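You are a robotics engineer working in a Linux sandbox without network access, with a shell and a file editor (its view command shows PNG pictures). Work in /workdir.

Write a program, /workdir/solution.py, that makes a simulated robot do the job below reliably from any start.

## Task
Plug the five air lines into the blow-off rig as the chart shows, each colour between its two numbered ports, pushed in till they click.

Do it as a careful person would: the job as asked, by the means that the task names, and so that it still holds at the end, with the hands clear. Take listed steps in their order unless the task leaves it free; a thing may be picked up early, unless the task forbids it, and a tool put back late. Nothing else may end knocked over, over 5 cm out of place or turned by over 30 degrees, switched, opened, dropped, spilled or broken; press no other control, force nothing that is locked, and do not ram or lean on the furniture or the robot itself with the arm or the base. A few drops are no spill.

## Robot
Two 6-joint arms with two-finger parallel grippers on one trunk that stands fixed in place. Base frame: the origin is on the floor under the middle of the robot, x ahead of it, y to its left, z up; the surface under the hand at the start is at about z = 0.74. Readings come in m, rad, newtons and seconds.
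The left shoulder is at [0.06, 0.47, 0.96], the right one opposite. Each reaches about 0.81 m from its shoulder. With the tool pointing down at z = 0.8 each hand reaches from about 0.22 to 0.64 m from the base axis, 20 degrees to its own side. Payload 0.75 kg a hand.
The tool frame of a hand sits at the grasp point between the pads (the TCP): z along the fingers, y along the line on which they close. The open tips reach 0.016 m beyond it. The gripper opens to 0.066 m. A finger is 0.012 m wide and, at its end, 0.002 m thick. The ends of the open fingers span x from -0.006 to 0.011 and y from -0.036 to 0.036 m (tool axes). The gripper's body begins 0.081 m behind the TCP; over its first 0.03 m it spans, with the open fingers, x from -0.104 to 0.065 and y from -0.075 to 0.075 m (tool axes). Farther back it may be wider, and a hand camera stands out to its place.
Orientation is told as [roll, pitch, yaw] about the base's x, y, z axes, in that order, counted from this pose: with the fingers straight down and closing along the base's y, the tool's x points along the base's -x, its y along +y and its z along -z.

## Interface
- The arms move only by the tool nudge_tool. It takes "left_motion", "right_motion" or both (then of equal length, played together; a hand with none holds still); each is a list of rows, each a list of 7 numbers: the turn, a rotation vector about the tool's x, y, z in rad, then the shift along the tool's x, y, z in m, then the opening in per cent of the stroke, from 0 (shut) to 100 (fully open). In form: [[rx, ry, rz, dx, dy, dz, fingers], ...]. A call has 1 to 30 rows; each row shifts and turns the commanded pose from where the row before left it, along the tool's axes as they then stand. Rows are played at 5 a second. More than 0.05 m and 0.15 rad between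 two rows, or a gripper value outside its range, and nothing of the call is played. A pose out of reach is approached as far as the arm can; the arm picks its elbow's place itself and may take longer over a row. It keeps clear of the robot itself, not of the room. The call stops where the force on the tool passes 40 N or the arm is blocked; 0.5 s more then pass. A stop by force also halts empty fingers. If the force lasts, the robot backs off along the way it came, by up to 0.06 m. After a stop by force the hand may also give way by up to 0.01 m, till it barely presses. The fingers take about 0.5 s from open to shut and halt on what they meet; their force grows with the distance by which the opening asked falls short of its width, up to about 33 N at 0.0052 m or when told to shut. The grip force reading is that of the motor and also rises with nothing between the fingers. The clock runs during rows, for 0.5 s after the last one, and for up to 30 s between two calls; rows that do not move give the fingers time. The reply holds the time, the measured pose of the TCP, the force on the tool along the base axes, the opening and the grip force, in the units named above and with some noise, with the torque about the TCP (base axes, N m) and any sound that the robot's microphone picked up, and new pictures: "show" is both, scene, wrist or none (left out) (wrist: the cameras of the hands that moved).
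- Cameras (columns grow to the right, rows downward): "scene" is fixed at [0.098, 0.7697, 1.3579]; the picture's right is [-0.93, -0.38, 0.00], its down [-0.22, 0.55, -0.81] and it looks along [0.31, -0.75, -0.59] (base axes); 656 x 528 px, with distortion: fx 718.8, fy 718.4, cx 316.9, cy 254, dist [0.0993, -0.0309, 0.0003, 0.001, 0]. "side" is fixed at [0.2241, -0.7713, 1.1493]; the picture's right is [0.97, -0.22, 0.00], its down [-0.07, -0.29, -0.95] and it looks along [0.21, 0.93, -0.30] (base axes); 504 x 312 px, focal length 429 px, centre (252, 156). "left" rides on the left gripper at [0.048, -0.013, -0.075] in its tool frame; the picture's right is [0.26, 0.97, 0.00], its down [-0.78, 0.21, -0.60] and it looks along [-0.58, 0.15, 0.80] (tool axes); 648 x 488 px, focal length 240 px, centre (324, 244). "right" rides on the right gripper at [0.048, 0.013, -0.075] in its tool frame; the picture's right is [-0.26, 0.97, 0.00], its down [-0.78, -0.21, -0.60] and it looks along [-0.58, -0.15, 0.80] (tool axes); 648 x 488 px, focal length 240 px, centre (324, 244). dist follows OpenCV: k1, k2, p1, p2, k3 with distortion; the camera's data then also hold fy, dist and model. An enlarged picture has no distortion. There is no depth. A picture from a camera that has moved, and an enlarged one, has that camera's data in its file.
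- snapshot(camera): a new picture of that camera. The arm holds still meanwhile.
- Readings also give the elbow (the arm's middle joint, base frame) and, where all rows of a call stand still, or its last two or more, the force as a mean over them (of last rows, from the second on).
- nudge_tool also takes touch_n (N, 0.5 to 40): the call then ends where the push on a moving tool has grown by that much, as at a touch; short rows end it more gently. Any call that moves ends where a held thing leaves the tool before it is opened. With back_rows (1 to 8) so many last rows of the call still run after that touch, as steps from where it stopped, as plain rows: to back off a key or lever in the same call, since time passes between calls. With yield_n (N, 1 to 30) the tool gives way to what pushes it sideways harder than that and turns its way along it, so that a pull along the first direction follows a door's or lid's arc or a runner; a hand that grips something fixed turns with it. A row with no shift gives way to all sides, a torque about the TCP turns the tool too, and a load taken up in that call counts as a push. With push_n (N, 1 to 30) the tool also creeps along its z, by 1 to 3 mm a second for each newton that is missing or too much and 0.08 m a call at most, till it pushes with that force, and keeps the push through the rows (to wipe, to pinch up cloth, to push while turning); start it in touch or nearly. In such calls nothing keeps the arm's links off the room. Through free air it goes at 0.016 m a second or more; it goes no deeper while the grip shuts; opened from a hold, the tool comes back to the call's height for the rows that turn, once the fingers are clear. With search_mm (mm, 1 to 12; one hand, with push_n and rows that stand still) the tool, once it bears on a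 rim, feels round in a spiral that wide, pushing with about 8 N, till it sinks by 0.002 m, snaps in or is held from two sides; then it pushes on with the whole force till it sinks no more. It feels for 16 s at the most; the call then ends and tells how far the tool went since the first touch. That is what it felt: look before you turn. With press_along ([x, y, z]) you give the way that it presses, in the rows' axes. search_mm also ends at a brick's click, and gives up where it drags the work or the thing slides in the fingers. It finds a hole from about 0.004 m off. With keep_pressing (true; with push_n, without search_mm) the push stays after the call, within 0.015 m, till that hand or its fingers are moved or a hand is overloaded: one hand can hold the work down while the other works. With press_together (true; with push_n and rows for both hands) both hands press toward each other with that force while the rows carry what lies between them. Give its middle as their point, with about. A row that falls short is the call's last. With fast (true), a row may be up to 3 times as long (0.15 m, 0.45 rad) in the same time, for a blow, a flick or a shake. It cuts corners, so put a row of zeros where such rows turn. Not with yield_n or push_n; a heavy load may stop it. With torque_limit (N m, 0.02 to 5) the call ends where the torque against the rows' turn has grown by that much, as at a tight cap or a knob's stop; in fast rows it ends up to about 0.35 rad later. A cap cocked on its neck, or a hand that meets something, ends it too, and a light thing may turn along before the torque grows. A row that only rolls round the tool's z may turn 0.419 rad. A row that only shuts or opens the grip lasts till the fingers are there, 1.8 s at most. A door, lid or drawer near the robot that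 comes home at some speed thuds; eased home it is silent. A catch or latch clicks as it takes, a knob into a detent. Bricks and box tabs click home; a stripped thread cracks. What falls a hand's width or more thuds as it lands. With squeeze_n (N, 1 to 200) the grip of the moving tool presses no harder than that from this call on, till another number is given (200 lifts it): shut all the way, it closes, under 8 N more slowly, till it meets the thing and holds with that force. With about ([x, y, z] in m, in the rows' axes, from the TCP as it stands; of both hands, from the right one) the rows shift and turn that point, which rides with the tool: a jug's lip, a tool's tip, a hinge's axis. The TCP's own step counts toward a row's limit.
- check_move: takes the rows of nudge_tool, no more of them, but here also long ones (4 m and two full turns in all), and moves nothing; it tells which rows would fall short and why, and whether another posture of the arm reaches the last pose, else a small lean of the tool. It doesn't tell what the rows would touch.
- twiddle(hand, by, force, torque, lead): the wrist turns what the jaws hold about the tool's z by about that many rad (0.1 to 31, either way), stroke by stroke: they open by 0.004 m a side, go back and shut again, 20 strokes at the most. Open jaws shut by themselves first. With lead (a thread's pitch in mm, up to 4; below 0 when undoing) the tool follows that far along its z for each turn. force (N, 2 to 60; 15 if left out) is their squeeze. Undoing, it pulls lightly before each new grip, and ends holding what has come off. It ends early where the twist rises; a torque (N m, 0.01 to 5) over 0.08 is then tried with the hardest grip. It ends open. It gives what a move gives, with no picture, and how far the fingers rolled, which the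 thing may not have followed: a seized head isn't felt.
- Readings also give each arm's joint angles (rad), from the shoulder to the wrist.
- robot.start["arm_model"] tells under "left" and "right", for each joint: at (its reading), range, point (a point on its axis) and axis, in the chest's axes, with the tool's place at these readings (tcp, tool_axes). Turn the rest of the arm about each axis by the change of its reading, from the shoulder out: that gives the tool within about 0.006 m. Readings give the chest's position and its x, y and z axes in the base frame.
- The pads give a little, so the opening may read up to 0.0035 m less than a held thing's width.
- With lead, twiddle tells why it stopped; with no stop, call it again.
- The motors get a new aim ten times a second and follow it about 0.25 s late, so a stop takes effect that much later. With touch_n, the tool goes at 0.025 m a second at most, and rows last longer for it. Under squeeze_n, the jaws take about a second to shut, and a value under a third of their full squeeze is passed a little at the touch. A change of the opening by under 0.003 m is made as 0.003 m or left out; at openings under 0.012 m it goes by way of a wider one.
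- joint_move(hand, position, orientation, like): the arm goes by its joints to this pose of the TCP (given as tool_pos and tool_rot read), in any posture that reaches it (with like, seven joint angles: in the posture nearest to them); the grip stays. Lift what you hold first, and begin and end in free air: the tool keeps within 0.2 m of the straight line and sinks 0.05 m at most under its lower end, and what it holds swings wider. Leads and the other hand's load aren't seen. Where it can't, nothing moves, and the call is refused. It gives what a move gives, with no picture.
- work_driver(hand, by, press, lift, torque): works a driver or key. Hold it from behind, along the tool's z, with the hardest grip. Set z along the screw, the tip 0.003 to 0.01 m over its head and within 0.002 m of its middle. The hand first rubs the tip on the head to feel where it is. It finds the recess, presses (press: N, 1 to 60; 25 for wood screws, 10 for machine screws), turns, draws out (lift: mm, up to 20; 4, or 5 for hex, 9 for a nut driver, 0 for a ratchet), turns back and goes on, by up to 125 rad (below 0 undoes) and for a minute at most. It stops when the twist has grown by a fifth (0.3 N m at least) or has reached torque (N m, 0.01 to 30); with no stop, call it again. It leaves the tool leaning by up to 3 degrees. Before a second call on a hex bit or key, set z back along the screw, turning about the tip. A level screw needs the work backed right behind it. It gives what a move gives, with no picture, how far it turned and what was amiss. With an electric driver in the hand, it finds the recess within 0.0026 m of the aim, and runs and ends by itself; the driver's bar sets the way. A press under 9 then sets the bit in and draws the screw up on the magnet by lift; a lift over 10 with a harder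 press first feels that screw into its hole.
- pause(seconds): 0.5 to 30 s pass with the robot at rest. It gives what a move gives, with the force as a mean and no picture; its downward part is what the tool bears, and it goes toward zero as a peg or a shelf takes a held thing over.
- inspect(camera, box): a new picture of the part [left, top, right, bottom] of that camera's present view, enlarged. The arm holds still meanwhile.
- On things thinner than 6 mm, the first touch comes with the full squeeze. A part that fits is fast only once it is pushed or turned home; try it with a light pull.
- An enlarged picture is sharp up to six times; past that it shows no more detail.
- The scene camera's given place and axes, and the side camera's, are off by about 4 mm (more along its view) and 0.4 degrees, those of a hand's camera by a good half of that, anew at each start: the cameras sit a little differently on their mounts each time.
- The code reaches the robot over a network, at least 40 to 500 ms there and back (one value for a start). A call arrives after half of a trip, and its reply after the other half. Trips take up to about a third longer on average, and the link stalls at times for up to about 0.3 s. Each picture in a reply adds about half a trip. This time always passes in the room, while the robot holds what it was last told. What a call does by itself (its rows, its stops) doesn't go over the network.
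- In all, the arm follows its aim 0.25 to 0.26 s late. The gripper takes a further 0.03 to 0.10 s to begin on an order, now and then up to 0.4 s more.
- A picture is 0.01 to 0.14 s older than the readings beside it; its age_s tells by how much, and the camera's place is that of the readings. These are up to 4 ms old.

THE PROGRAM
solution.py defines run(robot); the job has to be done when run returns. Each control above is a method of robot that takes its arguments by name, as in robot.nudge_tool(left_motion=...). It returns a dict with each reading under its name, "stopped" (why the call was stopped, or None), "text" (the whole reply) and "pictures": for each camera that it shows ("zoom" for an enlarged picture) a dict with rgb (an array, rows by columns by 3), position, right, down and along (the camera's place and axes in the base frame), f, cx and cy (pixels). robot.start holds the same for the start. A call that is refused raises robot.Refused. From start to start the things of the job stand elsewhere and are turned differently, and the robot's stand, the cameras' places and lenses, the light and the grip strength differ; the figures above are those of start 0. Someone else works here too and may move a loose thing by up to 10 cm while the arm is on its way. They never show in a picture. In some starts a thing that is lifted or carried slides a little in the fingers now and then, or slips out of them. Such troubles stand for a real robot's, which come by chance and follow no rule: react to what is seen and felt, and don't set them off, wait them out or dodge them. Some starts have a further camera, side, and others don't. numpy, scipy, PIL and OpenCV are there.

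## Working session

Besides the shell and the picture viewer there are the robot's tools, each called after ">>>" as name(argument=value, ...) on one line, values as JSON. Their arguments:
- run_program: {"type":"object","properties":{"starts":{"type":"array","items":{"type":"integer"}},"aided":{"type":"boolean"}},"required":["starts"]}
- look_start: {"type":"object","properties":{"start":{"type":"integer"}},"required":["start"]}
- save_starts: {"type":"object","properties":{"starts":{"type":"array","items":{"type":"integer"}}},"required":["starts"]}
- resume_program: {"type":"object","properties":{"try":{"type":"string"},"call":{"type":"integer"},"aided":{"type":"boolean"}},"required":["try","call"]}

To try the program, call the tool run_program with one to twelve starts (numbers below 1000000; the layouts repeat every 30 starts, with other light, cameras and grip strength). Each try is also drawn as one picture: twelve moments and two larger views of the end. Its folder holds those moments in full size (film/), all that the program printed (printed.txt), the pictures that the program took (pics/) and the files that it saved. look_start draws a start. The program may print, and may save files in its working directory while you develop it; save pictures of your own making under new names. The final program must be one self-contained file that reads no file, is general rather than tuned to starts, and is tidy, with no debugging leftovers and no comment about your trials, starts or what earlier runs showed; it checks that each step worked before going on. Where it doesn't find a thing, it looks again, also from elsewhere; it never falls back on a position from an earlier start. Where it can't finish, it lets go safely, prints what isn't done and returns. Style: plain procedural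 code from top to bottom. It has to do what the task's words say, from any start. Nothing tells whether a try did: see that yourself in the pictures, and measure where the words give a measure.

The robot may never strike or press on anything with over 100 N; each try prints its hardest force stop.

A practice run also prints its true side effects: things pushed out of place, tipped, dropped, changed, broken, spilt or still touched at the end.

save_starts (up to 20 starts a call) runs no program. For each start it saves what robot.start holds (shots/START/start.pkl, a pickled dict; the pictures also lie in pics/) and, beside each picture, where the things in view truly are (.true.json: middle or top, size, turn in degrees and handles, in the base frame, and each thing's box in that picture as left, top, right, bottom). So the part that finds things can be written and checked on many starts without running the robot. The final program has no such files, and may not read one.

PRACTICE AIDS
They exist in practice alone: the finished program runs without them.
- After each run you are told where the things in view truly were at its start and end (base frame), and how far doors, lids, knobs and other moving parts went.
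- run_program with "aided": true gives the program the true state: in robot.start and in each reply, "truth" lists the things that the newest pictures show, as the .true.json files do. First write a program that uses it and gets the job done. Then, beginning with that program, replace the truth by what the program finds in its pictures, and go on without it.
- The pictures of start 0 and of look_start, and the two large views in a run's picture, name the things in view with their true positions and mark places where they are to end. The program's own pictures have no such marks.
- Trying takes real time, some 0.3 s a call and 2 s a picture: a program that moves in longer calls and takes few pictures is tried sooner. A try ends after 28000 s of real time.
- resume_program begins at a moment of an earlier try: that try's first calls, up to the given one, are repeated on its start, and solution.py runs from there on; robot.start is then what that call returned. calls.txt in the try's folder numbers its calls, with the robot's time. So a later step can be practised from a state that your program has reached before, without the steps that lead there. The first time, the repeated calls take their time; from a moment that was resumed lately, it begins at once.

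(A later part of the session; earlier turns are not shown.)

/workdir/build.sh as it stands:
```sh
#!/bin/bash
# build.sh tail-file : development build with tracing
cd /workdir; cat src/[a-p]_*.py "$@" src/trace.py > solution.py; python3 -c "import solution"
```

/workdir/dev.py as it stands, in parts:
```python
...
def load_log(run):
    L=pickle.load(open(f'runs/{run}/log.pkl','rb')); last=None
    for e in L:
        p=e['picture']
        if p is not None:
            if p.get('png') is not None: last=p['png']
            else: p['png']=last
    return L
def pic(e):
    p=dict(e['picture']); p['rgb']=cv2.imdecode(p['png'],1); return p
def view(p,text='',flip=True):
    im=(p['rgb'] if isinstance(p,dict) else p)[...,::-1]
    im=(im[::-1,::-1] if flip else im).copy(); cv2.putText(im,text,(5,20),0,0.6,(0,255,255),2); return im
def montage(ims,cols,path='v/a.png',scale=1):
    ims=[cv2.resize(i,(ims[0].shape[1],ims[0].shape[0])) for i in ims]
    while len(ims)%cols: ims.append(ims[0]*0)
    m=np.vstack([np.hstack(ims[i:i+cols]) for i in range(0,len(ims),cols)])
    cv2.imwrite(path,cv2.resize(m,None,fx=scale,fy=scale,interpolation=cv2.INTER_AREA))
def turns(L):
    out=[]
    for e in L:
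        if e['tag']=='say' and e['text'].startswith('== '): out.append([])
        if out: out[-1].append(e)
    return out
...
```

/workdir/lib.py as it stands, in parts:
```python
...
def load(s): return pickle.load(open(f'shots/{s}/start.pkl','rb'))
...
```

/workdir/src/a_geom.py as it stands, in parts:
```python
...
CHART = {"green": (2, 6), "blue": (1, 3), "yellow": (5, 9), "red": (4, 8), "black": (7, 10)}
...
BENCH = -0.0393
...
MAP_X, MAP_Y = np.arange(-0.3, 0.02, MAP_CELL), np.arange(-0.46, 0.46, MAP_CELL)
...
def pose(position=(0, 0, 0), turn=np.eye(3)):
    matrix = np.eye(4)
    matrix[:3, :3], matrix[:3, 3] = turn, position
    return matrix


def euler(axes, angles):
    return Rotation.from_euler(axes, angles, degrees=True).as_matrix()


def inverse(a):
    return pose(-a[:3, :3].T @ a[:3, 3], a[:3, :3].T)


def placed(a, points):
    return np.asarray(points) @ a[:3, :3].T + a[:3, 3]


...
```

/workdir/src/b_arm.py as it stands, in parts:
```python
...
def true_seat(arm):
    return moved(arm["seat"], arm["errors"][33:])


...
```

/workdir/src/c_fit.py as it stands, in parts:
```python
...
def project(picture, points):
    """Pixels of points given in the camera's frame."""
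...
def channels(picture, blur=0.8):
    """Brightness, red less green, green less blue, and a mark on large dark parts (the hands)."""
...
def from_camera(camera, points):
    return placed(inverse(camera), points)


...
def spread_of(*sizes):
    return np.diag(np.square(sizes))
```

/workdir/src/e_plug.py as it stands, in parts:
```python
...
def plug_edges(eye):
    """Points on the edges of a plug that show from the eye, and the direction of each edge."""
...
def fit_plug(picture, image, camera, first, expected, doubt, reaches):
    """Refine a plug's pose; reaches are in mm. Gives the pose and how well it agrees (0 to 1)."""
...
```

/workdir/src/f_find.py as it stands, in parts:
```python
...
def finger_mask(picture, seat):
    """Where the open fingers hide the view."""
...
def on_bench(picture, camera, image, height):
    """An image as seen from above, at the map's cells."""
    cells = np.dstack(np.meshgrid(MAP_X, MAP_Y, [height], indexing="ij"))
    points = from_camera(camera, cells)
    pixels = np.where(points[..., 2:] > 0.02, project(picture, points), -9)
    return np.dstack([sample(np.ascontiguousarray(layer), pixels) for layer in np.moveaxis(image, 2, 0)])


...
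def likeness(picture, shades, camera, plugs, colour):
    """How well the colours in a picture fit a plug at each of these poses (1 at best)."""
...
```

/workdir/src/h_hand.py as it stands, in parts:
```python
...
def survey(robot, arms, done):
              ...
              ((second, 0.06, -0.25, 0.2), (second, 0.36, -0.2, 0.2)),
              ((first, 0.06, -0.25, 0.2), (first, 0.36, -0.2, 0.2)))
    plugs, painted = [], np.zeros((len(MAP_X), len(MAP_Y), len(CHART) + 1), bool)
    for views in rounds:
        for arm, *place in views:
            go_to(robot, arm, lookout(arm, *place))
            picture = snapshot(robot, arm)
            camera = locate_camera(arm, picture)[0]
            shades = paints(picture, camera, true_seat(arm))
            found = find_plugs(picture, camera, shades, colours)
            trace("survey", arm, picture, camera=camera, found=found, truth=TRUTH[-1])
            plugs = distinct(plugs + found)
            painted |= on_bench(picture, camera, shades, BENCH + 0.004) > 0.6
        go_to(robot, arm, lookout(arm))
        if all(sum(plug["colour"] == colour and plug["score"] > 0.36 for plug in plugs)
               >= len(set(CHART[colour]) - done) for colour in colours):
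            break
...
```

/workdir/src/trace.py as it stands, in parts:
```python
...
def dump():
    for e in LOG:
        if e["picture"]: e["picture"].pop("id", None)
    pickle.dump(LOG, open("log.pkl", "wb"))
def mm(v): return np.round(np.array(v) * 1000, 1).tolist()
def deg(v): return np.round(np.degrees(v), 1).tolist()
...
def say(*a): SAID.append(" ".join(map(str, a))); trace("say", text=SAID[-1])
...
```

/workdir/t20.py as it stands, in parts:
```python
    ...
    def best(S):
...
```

View /workdir/v/a.png

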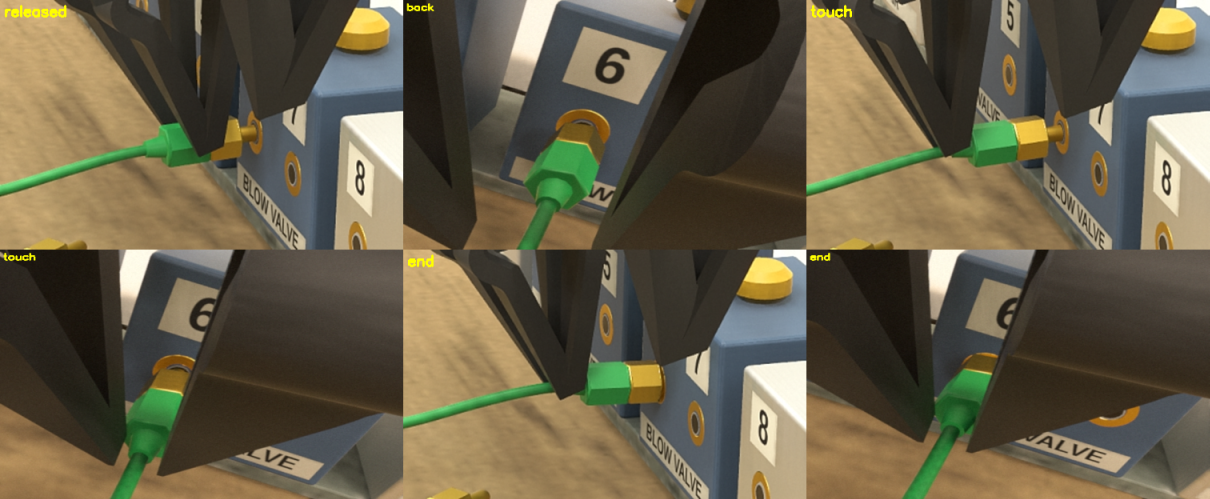

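```bash
cd /workdir; for r in 014_start0 014_start6 014_start15 014_start18; do echo $r; python3 - $r <<'E'
import sys
t=open(f'/workdir/runs/{sys.argv[1]}/say.txt').read()
for b in t.split('\n== ')[1:]:
    if 'TROUBLE' in b and 'NOCLICK' not in b:
        L=[l for l in b.split('\n') if not l.startswith('   ')]
        print('  ',' | '.join(l[:64] for l in L)[:420])
E
done; grep -c "look again" runs/014_*/say.txt
```

```text
014_start0
   5 red 4 right 20 0 [-113.6, -78.6] 35 relay to [-170.0, -112.0,  |  lying 0.64 [-0.4, -0.3, 0.2] [-0.8, 0.9, -1.1] |  over [1.2, 0.0, 17.9] |  at grasp [-0.1, 0.7, 1.5] [0.3, -0.9, 0.2] [2.2, 3.9, 3.2] |  width 0.0149 33.2 |  held 0.28 [-1.6, -0.3, 5.5] [-0.2, -5.9, 0.1] [] tip [-108.2, - | TROUBLE 5 4 the plug sits badly in the hand | look again [('red', np.float64(0.75)), ('yellow', np.float64(0.7
014_start6
   17 green 2 left 40 0 [-24.4, 267.7] 31 relay to [-70.0, 320.0, 1 |  lying 0.52 [1.4, 0.8, -0.4] [-0.3, 3.2, -0.6] |  over [-1.5, -4.7, 18.8] |   STOP nudge_tool stopped in row 3 (left hand): the force on the |  at grasp [1.2, -11.1, 12.7] [-3.2, -5.6, -5.5] [-0.6, -11.6, 10 |  width 0.0 25.0 | TROUBLE 17 2 the fingers missed the plug
014_start15
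014_start18
   10 green 6 right 25 0 [-104.7, 50.8] -28  t 810.4 call 553 |  lying 0.43 [-0.6, -1.6, 0.4] [-5.4, 6.0, -1.0] |  over [0.4, 0.6, 16.6] |  at grasp [1.3, 0.3, -0.3] [1.8, -1.7, 0.7] [8.1, 17.2, 11.9] |  width 0.0164 26.2 |  held 0.57 [-2.7, -0.6, -0.4] [1.7, -6.7, -2.8] [] tip [-94.1, 4 |  roll 12 0.05 [0.88, 0.69, 1.53, -0.25, 0.58, 1.24] |  held 0.37 [0.6, 0.2, -0.0] [1.2, -0.0, 0.0] [(37, 0.66, [0.1, 0 |  held 0.19 
   11 black 10 right 15 0 [-100.8, -261.5] -67  t 857.6 call 586 |  lying 0.5 [0.0, -0.1, -0.1] [-1.0, 0.3, -0.8] |  over [0.5, -0.8, 18.6] |  at grasp [0.0, -0.0, -0.5] [0.1, -0.1, 0.1] [-12.0, -6.7, 6.5] |  width 0.0149 29.0 |  held 0.26 [-0.1, 0.0, -0.2] [0.4, -2.1, -0.1] [] tip [-101.6, - | TROUBLE 11 10 the plug sits badly in the hand | look again [('red', np.float64(0.73)), ('red', np.float64(0.72))
   15 green 2 left 20 0 [-127.4, 238.8] 38  t 1069.4 call 755 |  lying 0.58 [-0.5, 1.1, 0.1] [-0.2, 1.4, 0.3] |  over [0.9, 0.2, 17.8] |  at grasp [0.2, 0.3, -0.6] [0.5, 0.1, -0.1] [-7.2, 10.3, 4.3] |  width 0.013 28.2 |  held 0.22 [-4.9, 0.8, 3.0] [0.5, 0.5, 4.6] [] tip [-121.9, 244. | TROUBLE 15 2 the plug sits badly in the hand
   16 green 2 left 20 0 [-147.0, 233.3] 45  t 1160.1 call 776 |  lying 0.62 [-0.8, 0.3, 0.3] [0.4, -0.3, 0.3] |  over [0.2, 1.5, 16.4] |  at grasp [1.5, -2.1, -0.8] [-0.1, -0.3, -0.2] [3.6, -5.0, 1.3] |  width 0.0133 29.1 |  held 0.22 [-3.7, 0.5, 1.9] [-0.0, 3.6, 4.9] [] tip [-140.7, 236 | TROUBLE 16 2 the plug sits badly in the hand
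runs/014_start0/say.txt:1
runs/014_start15/say.txt:9
runs/014_start18/say.txt:2
runs/014_start6/say.txt:27
```

```bash
cd /workdir; cat >> dev.py <<'E'
def held_im(e,text=''):
    p=pic(e); im=p['rgb'].copy(); cam=e['camera']; plug=e['plug']
    pts=plug_edges(from_camera(plug,cam[:3,3]))[0]
    for u in project(p,placed(inverse(cam)@plug,pts)): cv2.circle(im,(int(u[0]),int(u[1])),2,(255,0,255),-1)
    return view(im,text or '%.2f'%e['score'])
E
python3 -c "
from dev import *
ims=[]
for r in ('014_start0','014_start18'):
    L=load_log(r); last=''
    for T in turns(L):
        nc=False
        for e in T:
            if e['tag']=='say' and 'NOCLICK' in e['text']: nc=True
            if e['tag']=='held' and e['score']<0.3 and not nc: ims.append(held_im(e,T[0]['text'][:20]+' %.2f'%e['score']))
montage(ims,3,scale=0.7)"
```

```text
(no output)
```

View /workdir/v/a.png

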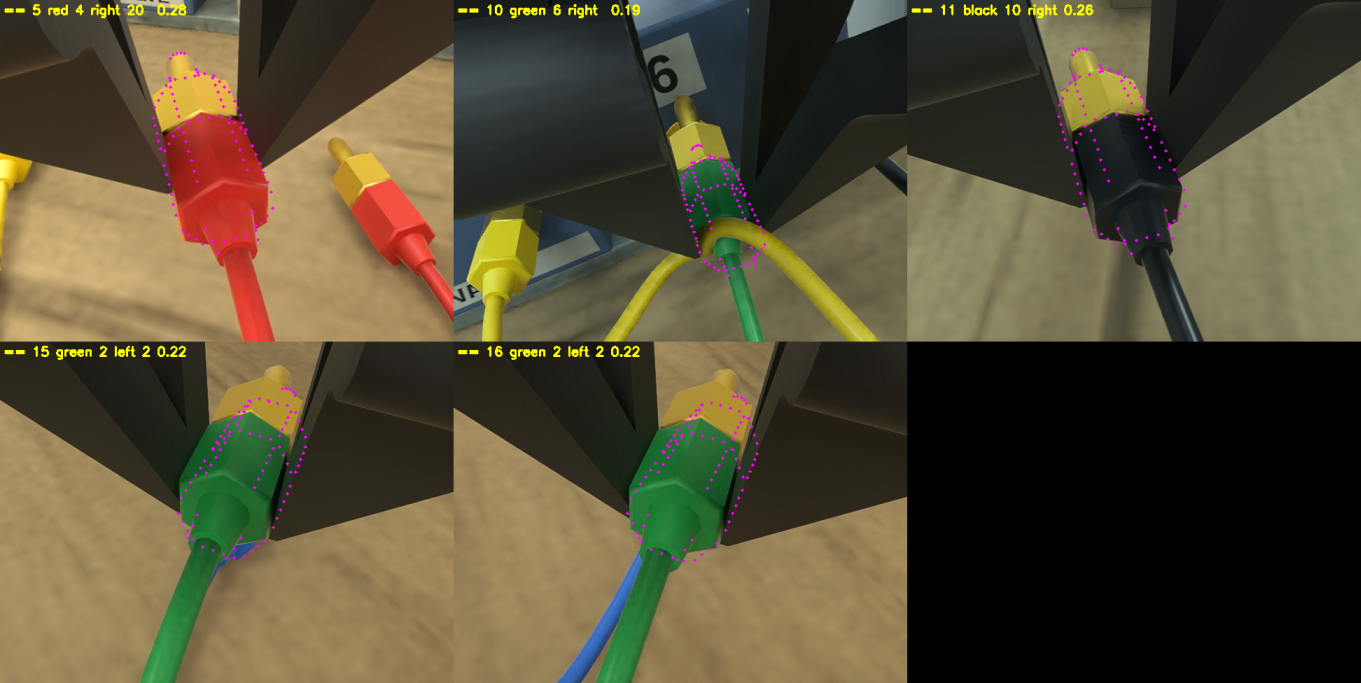

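```bash
cd /workdir; cat src/f_find.py
```

```text
# ---------------------------------------------------------------- finding the loose plugs

def ramp(values, low, high):
    return np.clip((values - low) / (high - low), 0, 1)


def finger_mask(picture, seat):
    """Where the open fingers hide the view."""
    mask = np.zeros(picture["rgb"].shape[:2], np.uint8)
    for side in (1, -1):
        corners = [(x, side * y, z) for z, xs, ys in ((0.016, (-0.006, 0.009), (0.032, 0.037)),
                                                      (-0.045, (-0.032, 0.022), (0.035, 0.09)))
                   for x in xs for y in ys]
        pixels = project(picture, from_camera(seat, corners))
        cv2.fillConvexPoly(mask, cv2.convexHull(np.clip(pixels, -9000, 9000).astype(np.int32)), 1)
    return mask > 0


def paints(picture, camera, seat):
    """For each pixel, how plainly it shows each line's colour (yellow takes in the brass) and how
    bright it is, all judged against the bench; nan behind the fingers."""
    rgb = np.log(cv2.GaussianBlur(picture["rgb"].astype(np.float32), (0, 0), 0.6) + 6)
    tones = np.dstack([rgb[..., 0] - rgb[..., 1], rgb[..., 1] - rgb[..., 2], rgb.max(2)])
    tones[finger_mask(picture, seat)] = np.nan
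    bench = on_bench(picture, camera, tones, BENCH)[MAP_X < -0.02][:, np.abs(MAP_Y) < 0.31]
    red, warm, light = np.moveaxis(tones - np.nanmedian(bench, (0, 1)), 2, 0)
    colours = {"green": ramp(-red, 0.15, 0.4) * ramp(warm, -0.35, -0.15),
               "blue": ramp(-warm, 0.4, 0.7) * ramp(-red, 0.25, 0.45),
               "yellow": ramp(warm, 0.12, 0.32) * ramp(red, -0.3, -0.15) * ramp(-red, -0.4, -0.25),
               "red": ramp(red, 0.2, 0.45),
               "black": ramp(-light, 0.25, 0.55) * ramp(-warm, 0.03, 0.15) * ramp(red, -0.45, -0.3)
               * ramp(-red, -0.2, -0.05)}
    colours["black"] *= 1 - cv2.dilate(np.nan_to_num(colours["blue"]), np.ones((3, 3)))
    glint = ramp(light, 0.25, 0.45) * ramp(warm, -0.3, -0.15) * (1 - colours["red"]) * (1 - colours["green"])
    brass = np.maximum(colours["yellow"], glint)
    return np.dstack([colours[colour] for colour in CHART] + [brass]).astype(np.float32)


def on_bench(picture, camera, image, height):
    """An image as seen from above, at the map's cells."""
    cells = np.dstack(np.meshgrid(MAP_X, MAP_Y, [height], indexing="ij"))
    points = from_camera(camera, cells)
    pixels = np.where(points[..., 2:] > 0.02, project(picture, points), -9)
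    return np.dstack([sample(np.ascontiguousarray(layer), pixels) for layer in np.moveaxis(image, 2, 0)])


def stencil(yaw, *boxes):
    """A filter that sums up weighed means over boxes (from, to, least and most aside, weight) laid
    out along a plug."""
    cells = np.dstack(np.mgrid[-22:23, -22:23]) * MAP_CELL @ euler("z", yaw)[:2, :2]
    along, aside, total = cells[..., 0], np.abs(cells[..., 1]), 0
    for start, end, inner, outer, weight in boxes:
        inside = np.minimum(np.minimum(along - start, end - along),
                            np.minimum(aside - inner, outer - aside))
        inside = ramp(inside, -MAP_CELL / 2, MAP_CELL / 2)
        total = total + weight * inside / inside.sum()
    return total.astype(np.float32)


def plug_guesses(layers, colour):
    """The places on a map that look most like a plug of this colour."""
    own, brass = (np.nan_to_num(layers[..., index]) for index in (list(CHART).index(colour), -1))
    yaws, scores = np.arange(-180, 180, 10), []
    for yaw in yaws:
        body = cv2.filter2D(own, -1, stencil(yaw, (-0.014, -0.002, -1, 0.005, 1),
                                             (-0.014, 0.0, 0.012, 0.016, -0.6)))
        front = cv2.filter2D(brass, -1, stencil(yaw, (0.002, 0.010, -1, 0.005, 1),
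                                                (0.017, 0.024, 0.007, 0.011, -0.5)))
        ends = cv2.filter2D(own, -1, stencil(yaw, (-0.04, -0.018, -1, 0.003, 1)))
        ends += cv2.filter2D(brass, -1, stencil(yaw, (0.012, 0.022, -1, 0.002, 1),
                                                (0.03, 0.042, -1, 0.004, -1)))
        scores.append(np.sqrt(np.maximum(body, 0) * np.maximum(front, 0)) * (0.7 + 0.2 * ends)
                      * (MAP_X + max(np.cos(np.radians(yaw)) * 0.02, 0.003) < 0.003)[:, None])
    best, turn = np.max(scores, 0), np.argmax(scores, 0)
    peaks = (best == cv2.dilate(best.astype(np.float32), np.ones((7, 7)))) & (best > 0.4)
    return [lying(MAP_X[i], MAP_Y[j], yaws[turn[i, j]])
            for i, j in sorted(np.argwhere(peaks), key=lambda cell: -best[tuple(cell)])[:8]]


def likeness(picture, shades, camera, plugs, colour):
    """How well the colours in a picture fit a plug at each of these poses (1 at best)."""
    up = unit(from_camera(plugs[len(plugs) // 2], camera[:3, 3]) * [0, 1, 1])
    side, views, own = np.cross(X, up), inverse(camera) @ plugs, list(CHART).index(colour)

    def mean(layer, start, end, radius, angles):
        points = np.array([X * x + radius * (up * np.cos(angle) + side * np.sin(angle))
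                           for x in np.linspace(start, end, 5) for angle in np.radians(angles)])
        pixels = project(picture, points @ views[:, :3, :3].swapaxes(1, 2) + views[:, None, :3, 3])
        return np.nan_to_num(sample(np.ascontiguousarray(shades[..., layer]), pixels)).mean((1, 2))

    top, flanks = (-55, -25, 0, 25, 55), (-90, 90)
    hexagons = np.sqrt(mean(own, -0.015, -0.0007, PLUG_FLAT, top) * mean(-1, 0.0007, 0.011, PLUG_FLAT, top))
    ends = mean(-1, 0.014, 0.0235, 0.002, (-30, 30)) + mean(own, -0.032, -0.018, 0.0015, (-30, 30))
    beside = (mean(own, -0.015, 0, 0.0105, flanks) + mean(-1, 0, 0.0116, 0.0105, flanks)
              + mean(-1, 0.018, 0.026, 0.0055, flanks) + mean(own, -0.032, -0.023, 0.006, flanks)
              + mean(-1, 0.03, 0.038, 0.001, flanks))
    return hexagons * (0.6 + 0.2 * ends) - 0.15 * beside


def fit_lying(picture, image, shades, camera, guess, colour):
    """Settle a guess first by the colours and then by the edges. Gives its score and pose."""
    steps = np.mgrid[-0.012:0.0121:0.002, -0.008:0.0081:0.002, -24:25:6].reshape(3, -1).T
    trials = np.tile(np.eye(4), (len(steps), 1, 1))
    trials[:, :2, 3], trials[:, :3, :3] = steps[:, :2], euler("z", steps[:, 2:])
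    trials = guess @ trials
    scores = likeness(picture, shades, camera, trials, colour)
    guess, fits = trials[scores.argmax()], []
    if scores.max() < 0.3:
        return 0, guess
    for slip in (0, 0.0025, -0.0025):
        plug, edges = fit_plug(picture, image, camera, guess @ pose(X * slip), guess,
                               spread_of(0.004, 0.004, 0.0015, 0.06, 0.06, 0.12), (2.5, 2, 1.5, 1, 0.7))
        fits.append((edges * likeness(picture, shades, camera, plug[None], colour)[0], plug))
        if edges > 0.6:
            break
    return max(fits, key=lambda fit: fit[0])


def body_line(plug, start=-0.014, end=0.011):
    return placed(plug, np.outer(np.linspace(start, end, 8), X))[:, :2]


def nearest(points, others):
    return np.linalg.norm(points[:, None] - others, axis=2).min(initial=1)


def distinct(plugs):
    """The best of all findings that take up the same room."""
    kept = []
    for plug in sorted(plugs, key=lambda plug: -plug["score"]):
        if all(nearest(body_line(plug["pose"]), body_line(other["pose"])) > 0.009 for other in kept):
            kept.append(plug)
    return kept


def find_plugs(picture, camera, shades, colours, near=None):
    """The loose plugs of these colours in a picture, or only those near a place."""
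    image, layers, found = channels(picture), on_bench(picture, camera, shades, BENCH + 0.01), []
    for colour in colours:
        for guess in plug_guesses(layers, colour):
            if near is not None and np.linalg.norm((guess - near)[:2, 3]) > 0.035:
                continue
            for turn in (0, 180) if colour == "yellow" else (0,):
                score, plug = fit_lying(picture, image, shades, camera, guess @ pose(turn=euler("z", turn)), colour)
                if score > 0.15 and body_line(plug, PLUG_BOOT, PLUG_TIP)[:, 0].max() < 0.007:
                    found.append({"colour": colour, "pose": plug, "score": score})
    return distinct(found)
```

```bash
cd /workdir; cp -r src src_bak1; python3 - <<'E'
import re
p='src/f_find.py'; s=open(p).read()
a=s.index('def paints'); b=s.index('    colours = {"green"')
s=s[:a]+'''def tones(picture):
    """Red over green, green over blue and the brightness, all as logarithms."""
    blur = 0.6 * np.sqrt(picture["f"] / 240)
    rgb = np.log(cv2.GaussianBlur(picture["rgb"].astype(np.float32), (0, 0), blur) + 6)
    return np.dstack([rgb[..., 0] - rgb[..., 1], rgb[..., 1] - rgb[..., 2], rgb.max(2)])


def wide_paints(arm, picture, camera):
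    """The paints in a whole picture, nan behind the open fingers. Notes the bench's tones."""
    seen = tones(picture)
    seen[finger_mask(picture, true_seat(arm))] = np.nan
    bench = on_bench(picture, camera, seen, BENCH)[MAP_X < -0.02][:, np.abs(MAP_Y) < 0.31]
    arm["bench"] = np.nanmedian(bench, (0, 1))
    return paints(seen - arm["bench"])


def paints(against_bench):
    """For each pixel, how plainly it shows each line's colour and, last, the brass."""
    red, warm, light = np.moveaxis(against_bench, 2, 0)
'''+s[b:]
s=s.replace('''def body_line(''','''def fit_held(arm, picture, held, colour):
    """How a plug sits between the fingers, in which it may have slid, swung or rolled from the
    given pose. Gives the pose and its score."""
    image, shades, seat = channels(picture), paints(tones(picture) - arm["bench"]), true_seat(arm)
    steps = np.mgrid[-0.012:0.0121:0.0015, -0.006:0.0091:0.0015, -30:31:6].reshape(3, -1).T
    trials = np.tile(held, (len(steps), 1, 1))
    trials[:, [0, 2], 3] += steps[:, :2]
    trials[:, :3, :3] = euler("y", steps[:, 2:]) @ held[:3, :3]
    scores = likeness(picture, shades, seat, trials, colour)
    scores -= 0.02 * np.linalg.norm(steps / [0.01, 0.01, 20], axis=1)
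    guesses = [held, held @ pose(turn=euler("x", 30))] + list(trials[np.argsort(-scores)[:24:3]])
    fits = []
    for guess in guesses:
        for roll in (0, 30):
            first = guess @ pose(turn=euler("x", roll))
            plug, edges = fit_plug(picture, image, seat, first, first,
                                   spread_of(0.004, 0.001, 0.004, 0.1, 0.15, 0.1), (2.5, 2, 1.5, 1, 0.7, 0.5, 0.4))
            fits.append((edges * likeness(picture, shades, seat, plug[None], colour)[0], plug, edges))
    return fits


def body_line(''')
open(p,'w').write(s)
p='src/h_hand.py'; s=open(p).read()
s=s.replace('paints(picture, camera, true_seat(arm))','wide_paints(arm, picture, camera)')
open(p,'w').write(s)
E
./build.sh; cat > t34.py <<'E'
from dev import *
import sys,time
cases=[]
for r in ('014_start0','014_start18','014_start6','014_start15'):
    L=load_log(r)
    for T in turns(L):
        nc=False; bench=None; k=0
        for e in T:
            if e['tag']=='say' and 'NOCLICK' in e['text']: nc=True
            if e['tag']=='lying':
                a=dict(e['arm']); wide_paints(a,pic(e),e['camera']); bench=a['bench']; colour=e['colour']
            if e['tag']=='held' and not nc:
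                k+=1
                if k in (1,3) or e['score']<0.3: cases.append(dict(e,colour=colour,arm=dict(e['arm'],bench=bench),name=r[4:]+T[0]['text'][2:16]+str(k)))
pickle.dump(cases,open('held.pkl','wb')); print(len(cases))
for c in CHART:
    out=[]
    for e in cases:
        if e['colour']==c:
            p=pic(e); sh=paints(tones(p)-e['arm']['bench']); out.append('%d/%d'%(100*e['score'],100*likeness(p,sh,e['camera'],e['plug'][None],c)[0]))
    print(c,' '.join(out))
E
python3 t34.py
```

```text
158
green 61/88 62/86 66/79 60/86 69/84 62/85 63/83 64/80 68/79 65/85 70/84 63/79 62/85 60/74 70/81 69/88 56/66 18/-32 22/49 22/48 53/75 46/63 70/86 65/90 65/70 65/80 63/72 67/82 61/70 72/61 58/55 72/76 69/72 62/64 67/81
blue 62/88 58/89 68/87 63/83 69/79 62/78 69/83 62/80 67/85 63/90 66/87 66/88 67/86 67/88 68/84 67/90 72/73 37/88 68/70 64/74 62/77 60/76 64/86 63/77 69/90 72/89 74/75 77/76
yellow 62/86 60/82 64/88 69/92 65/92 75/90 66/92 69/94 71/91 61/68 62/89 61/82 60/83 56/88 72/83 63/81 72/88 72/90 69/91 64/88 68/86 63/85
red 28/88 75/79 60/83 58/86 63/85 58/76 66/88 58/81 62/81 53/74 67/94 64/93 67/92 66/85 69/93 67/94 70/89 71/80 64/87 69/73 64/80 59/79 61/89 53/81 33/77 34/73 65/87 63/81 32/83 60/80 71/84 68/78 69/83 60/84
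black 64/78 63/79 61/67 67/70 62/73 56/80 52/69 63/84 61/80 65/85 62/81 25/87 69/88 62/81 54/82 56/79 45/88 54/88 58/83 59/80 59/87 53/85 57/70 56/83 56/88 52/85 57/80 54/87 60/85 53/78 64/85 65/84 65/81 66/80 63/61 64/74 58/79 59/73 60/60
```

```bash
cd /workdir; cat > t35.py <<'E'
from dev import *
import time
cases=pickle.load(open('held.pkl','rb')); ims=[]
for e in cases:
    if e['score']<0.47:
        t=time.time(); fits=fit_held(e['arm'],pic(e),e['before'],e['colour']); best=max(fits,key=lambda f:f[0])
        rel=inverse(e['before'])@best[1]
        print(e['name'],'%.1fs'%(time.time()-t),'%.2f'%e['score'],[int(100*f[0]) for f in fits],mm(rel[:3,3]),deg(Rotation.from_matrix(rel[:3,:3]).as_rotvec()))
        ims.append(held_im(dict(e,plug=best[1],score=best[0])))
montage(ims,4,scale=0.55)
E
python3 t35.py
```

```text
start0 5 red 4 right1 0.5s 0.28 [23, 57, 57, 23, 26, 56, 25, 55, 23, 56, 22, 56, 23, 56, 23, 57, 22, 57, 27, 55] [1.0, 0.3, -2.3] [31.2, -4.3, 0.3]
start18 10 green 6 ri3 0.4s 0.19 [-5, -5, -5, -5, 27, 44, 26, 48, 25, 45, 25, 47, 24, 48, 24, 48, 24, 47, 25, 45] [8.3, -0.1, 5.0] [33.8, -27.6, 5.3]
start18 11 black 10 r1 0.5s 0.26 [24, 44, 44, 24, 23, 44, 27, 44, 25, 44, 24, 45, 23, 43, 24, 44, 24, 43, 23, 44] [0.4, -0.1, -0.3] [31.1, -2.7, 0.6]
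start18 15 green 2 le1 0.4s 0.22 [0, 0, 0, 0, 26, 54, 29, 53, 15, 51, 29, 53, 27, 52, 27, 51, 29, 52, 23, 54] [2.8, 1.0, 4.6] [29.5, -2.1, -0.1]
start18 16 green 2 le1 0.5s 0.22 [10, 38, 38, 10, 29, 57, 27, 57, 28, 56, 26, 56, 30, 56, 27, 56, 26, 56, 16, 54] [1.3, 1.0, 4.6] [28.8, -2.0, 1.0]
start18 19 green 6 ri3 0.4s 0.46 [36, 18, 18, 36, 35, 18, 35, 19, 36, 17, 36, 17, 36, 15, 35, 14, 35, 19, 37, 18] [-0.9, 0.5, 0.5] [5.2, -0.6, 2.4]
start6 0 blue 1 left3 0.4s 0.37 [62, 34, 34, 62, 59, 58, 60, 53, 58, 38, 61, 37, 61, 34, 61, 38, 60, 60, 35, 19] [-0.1, -0.2, 0.1] [-7.0, 2.1, -1.6]
start6 12 black 10 r1 0.4s 0.45 [40, 18, 18, 40, 40, 22, 39, 18, 23, 17, 31, 19, 39, 17, 39, 20, 40, 18, 40, 21] [0.4, 0.2, 0.6] [61.9, 0.7, 1.0]
start6 13 red 8 righ1 0.4s 0.33 [48, 47, 47, 48, 49, 40, 41, 27, 41, 21, 48, 40, 29, 49, 48, 39, 41, 26, 28, 52] [-1.7, 0.6, 1.0] [47.4, -2.8, 1.8]
start6 13 red 8 righ3 0.4s 0.34 [38, 25, 25, 38, 38, 22, 40, 25, 14, 18, 38, 16, 14, 17, 29, 22, 37, 23, 15, 18] [0.6, 0.3, -0.3] [-11.6, 1.3, -0.4]
start6 23 red 4 left1 0.4s 0.32 [60, 25, 25, 60, 61, 25, 60, 28, 60, 24, 61, 20, 59, 25, 61, 27, 59, 23, 59, 24] [1.3, 0.4, 0.7] [8.1, -3.1, 0.1]
```

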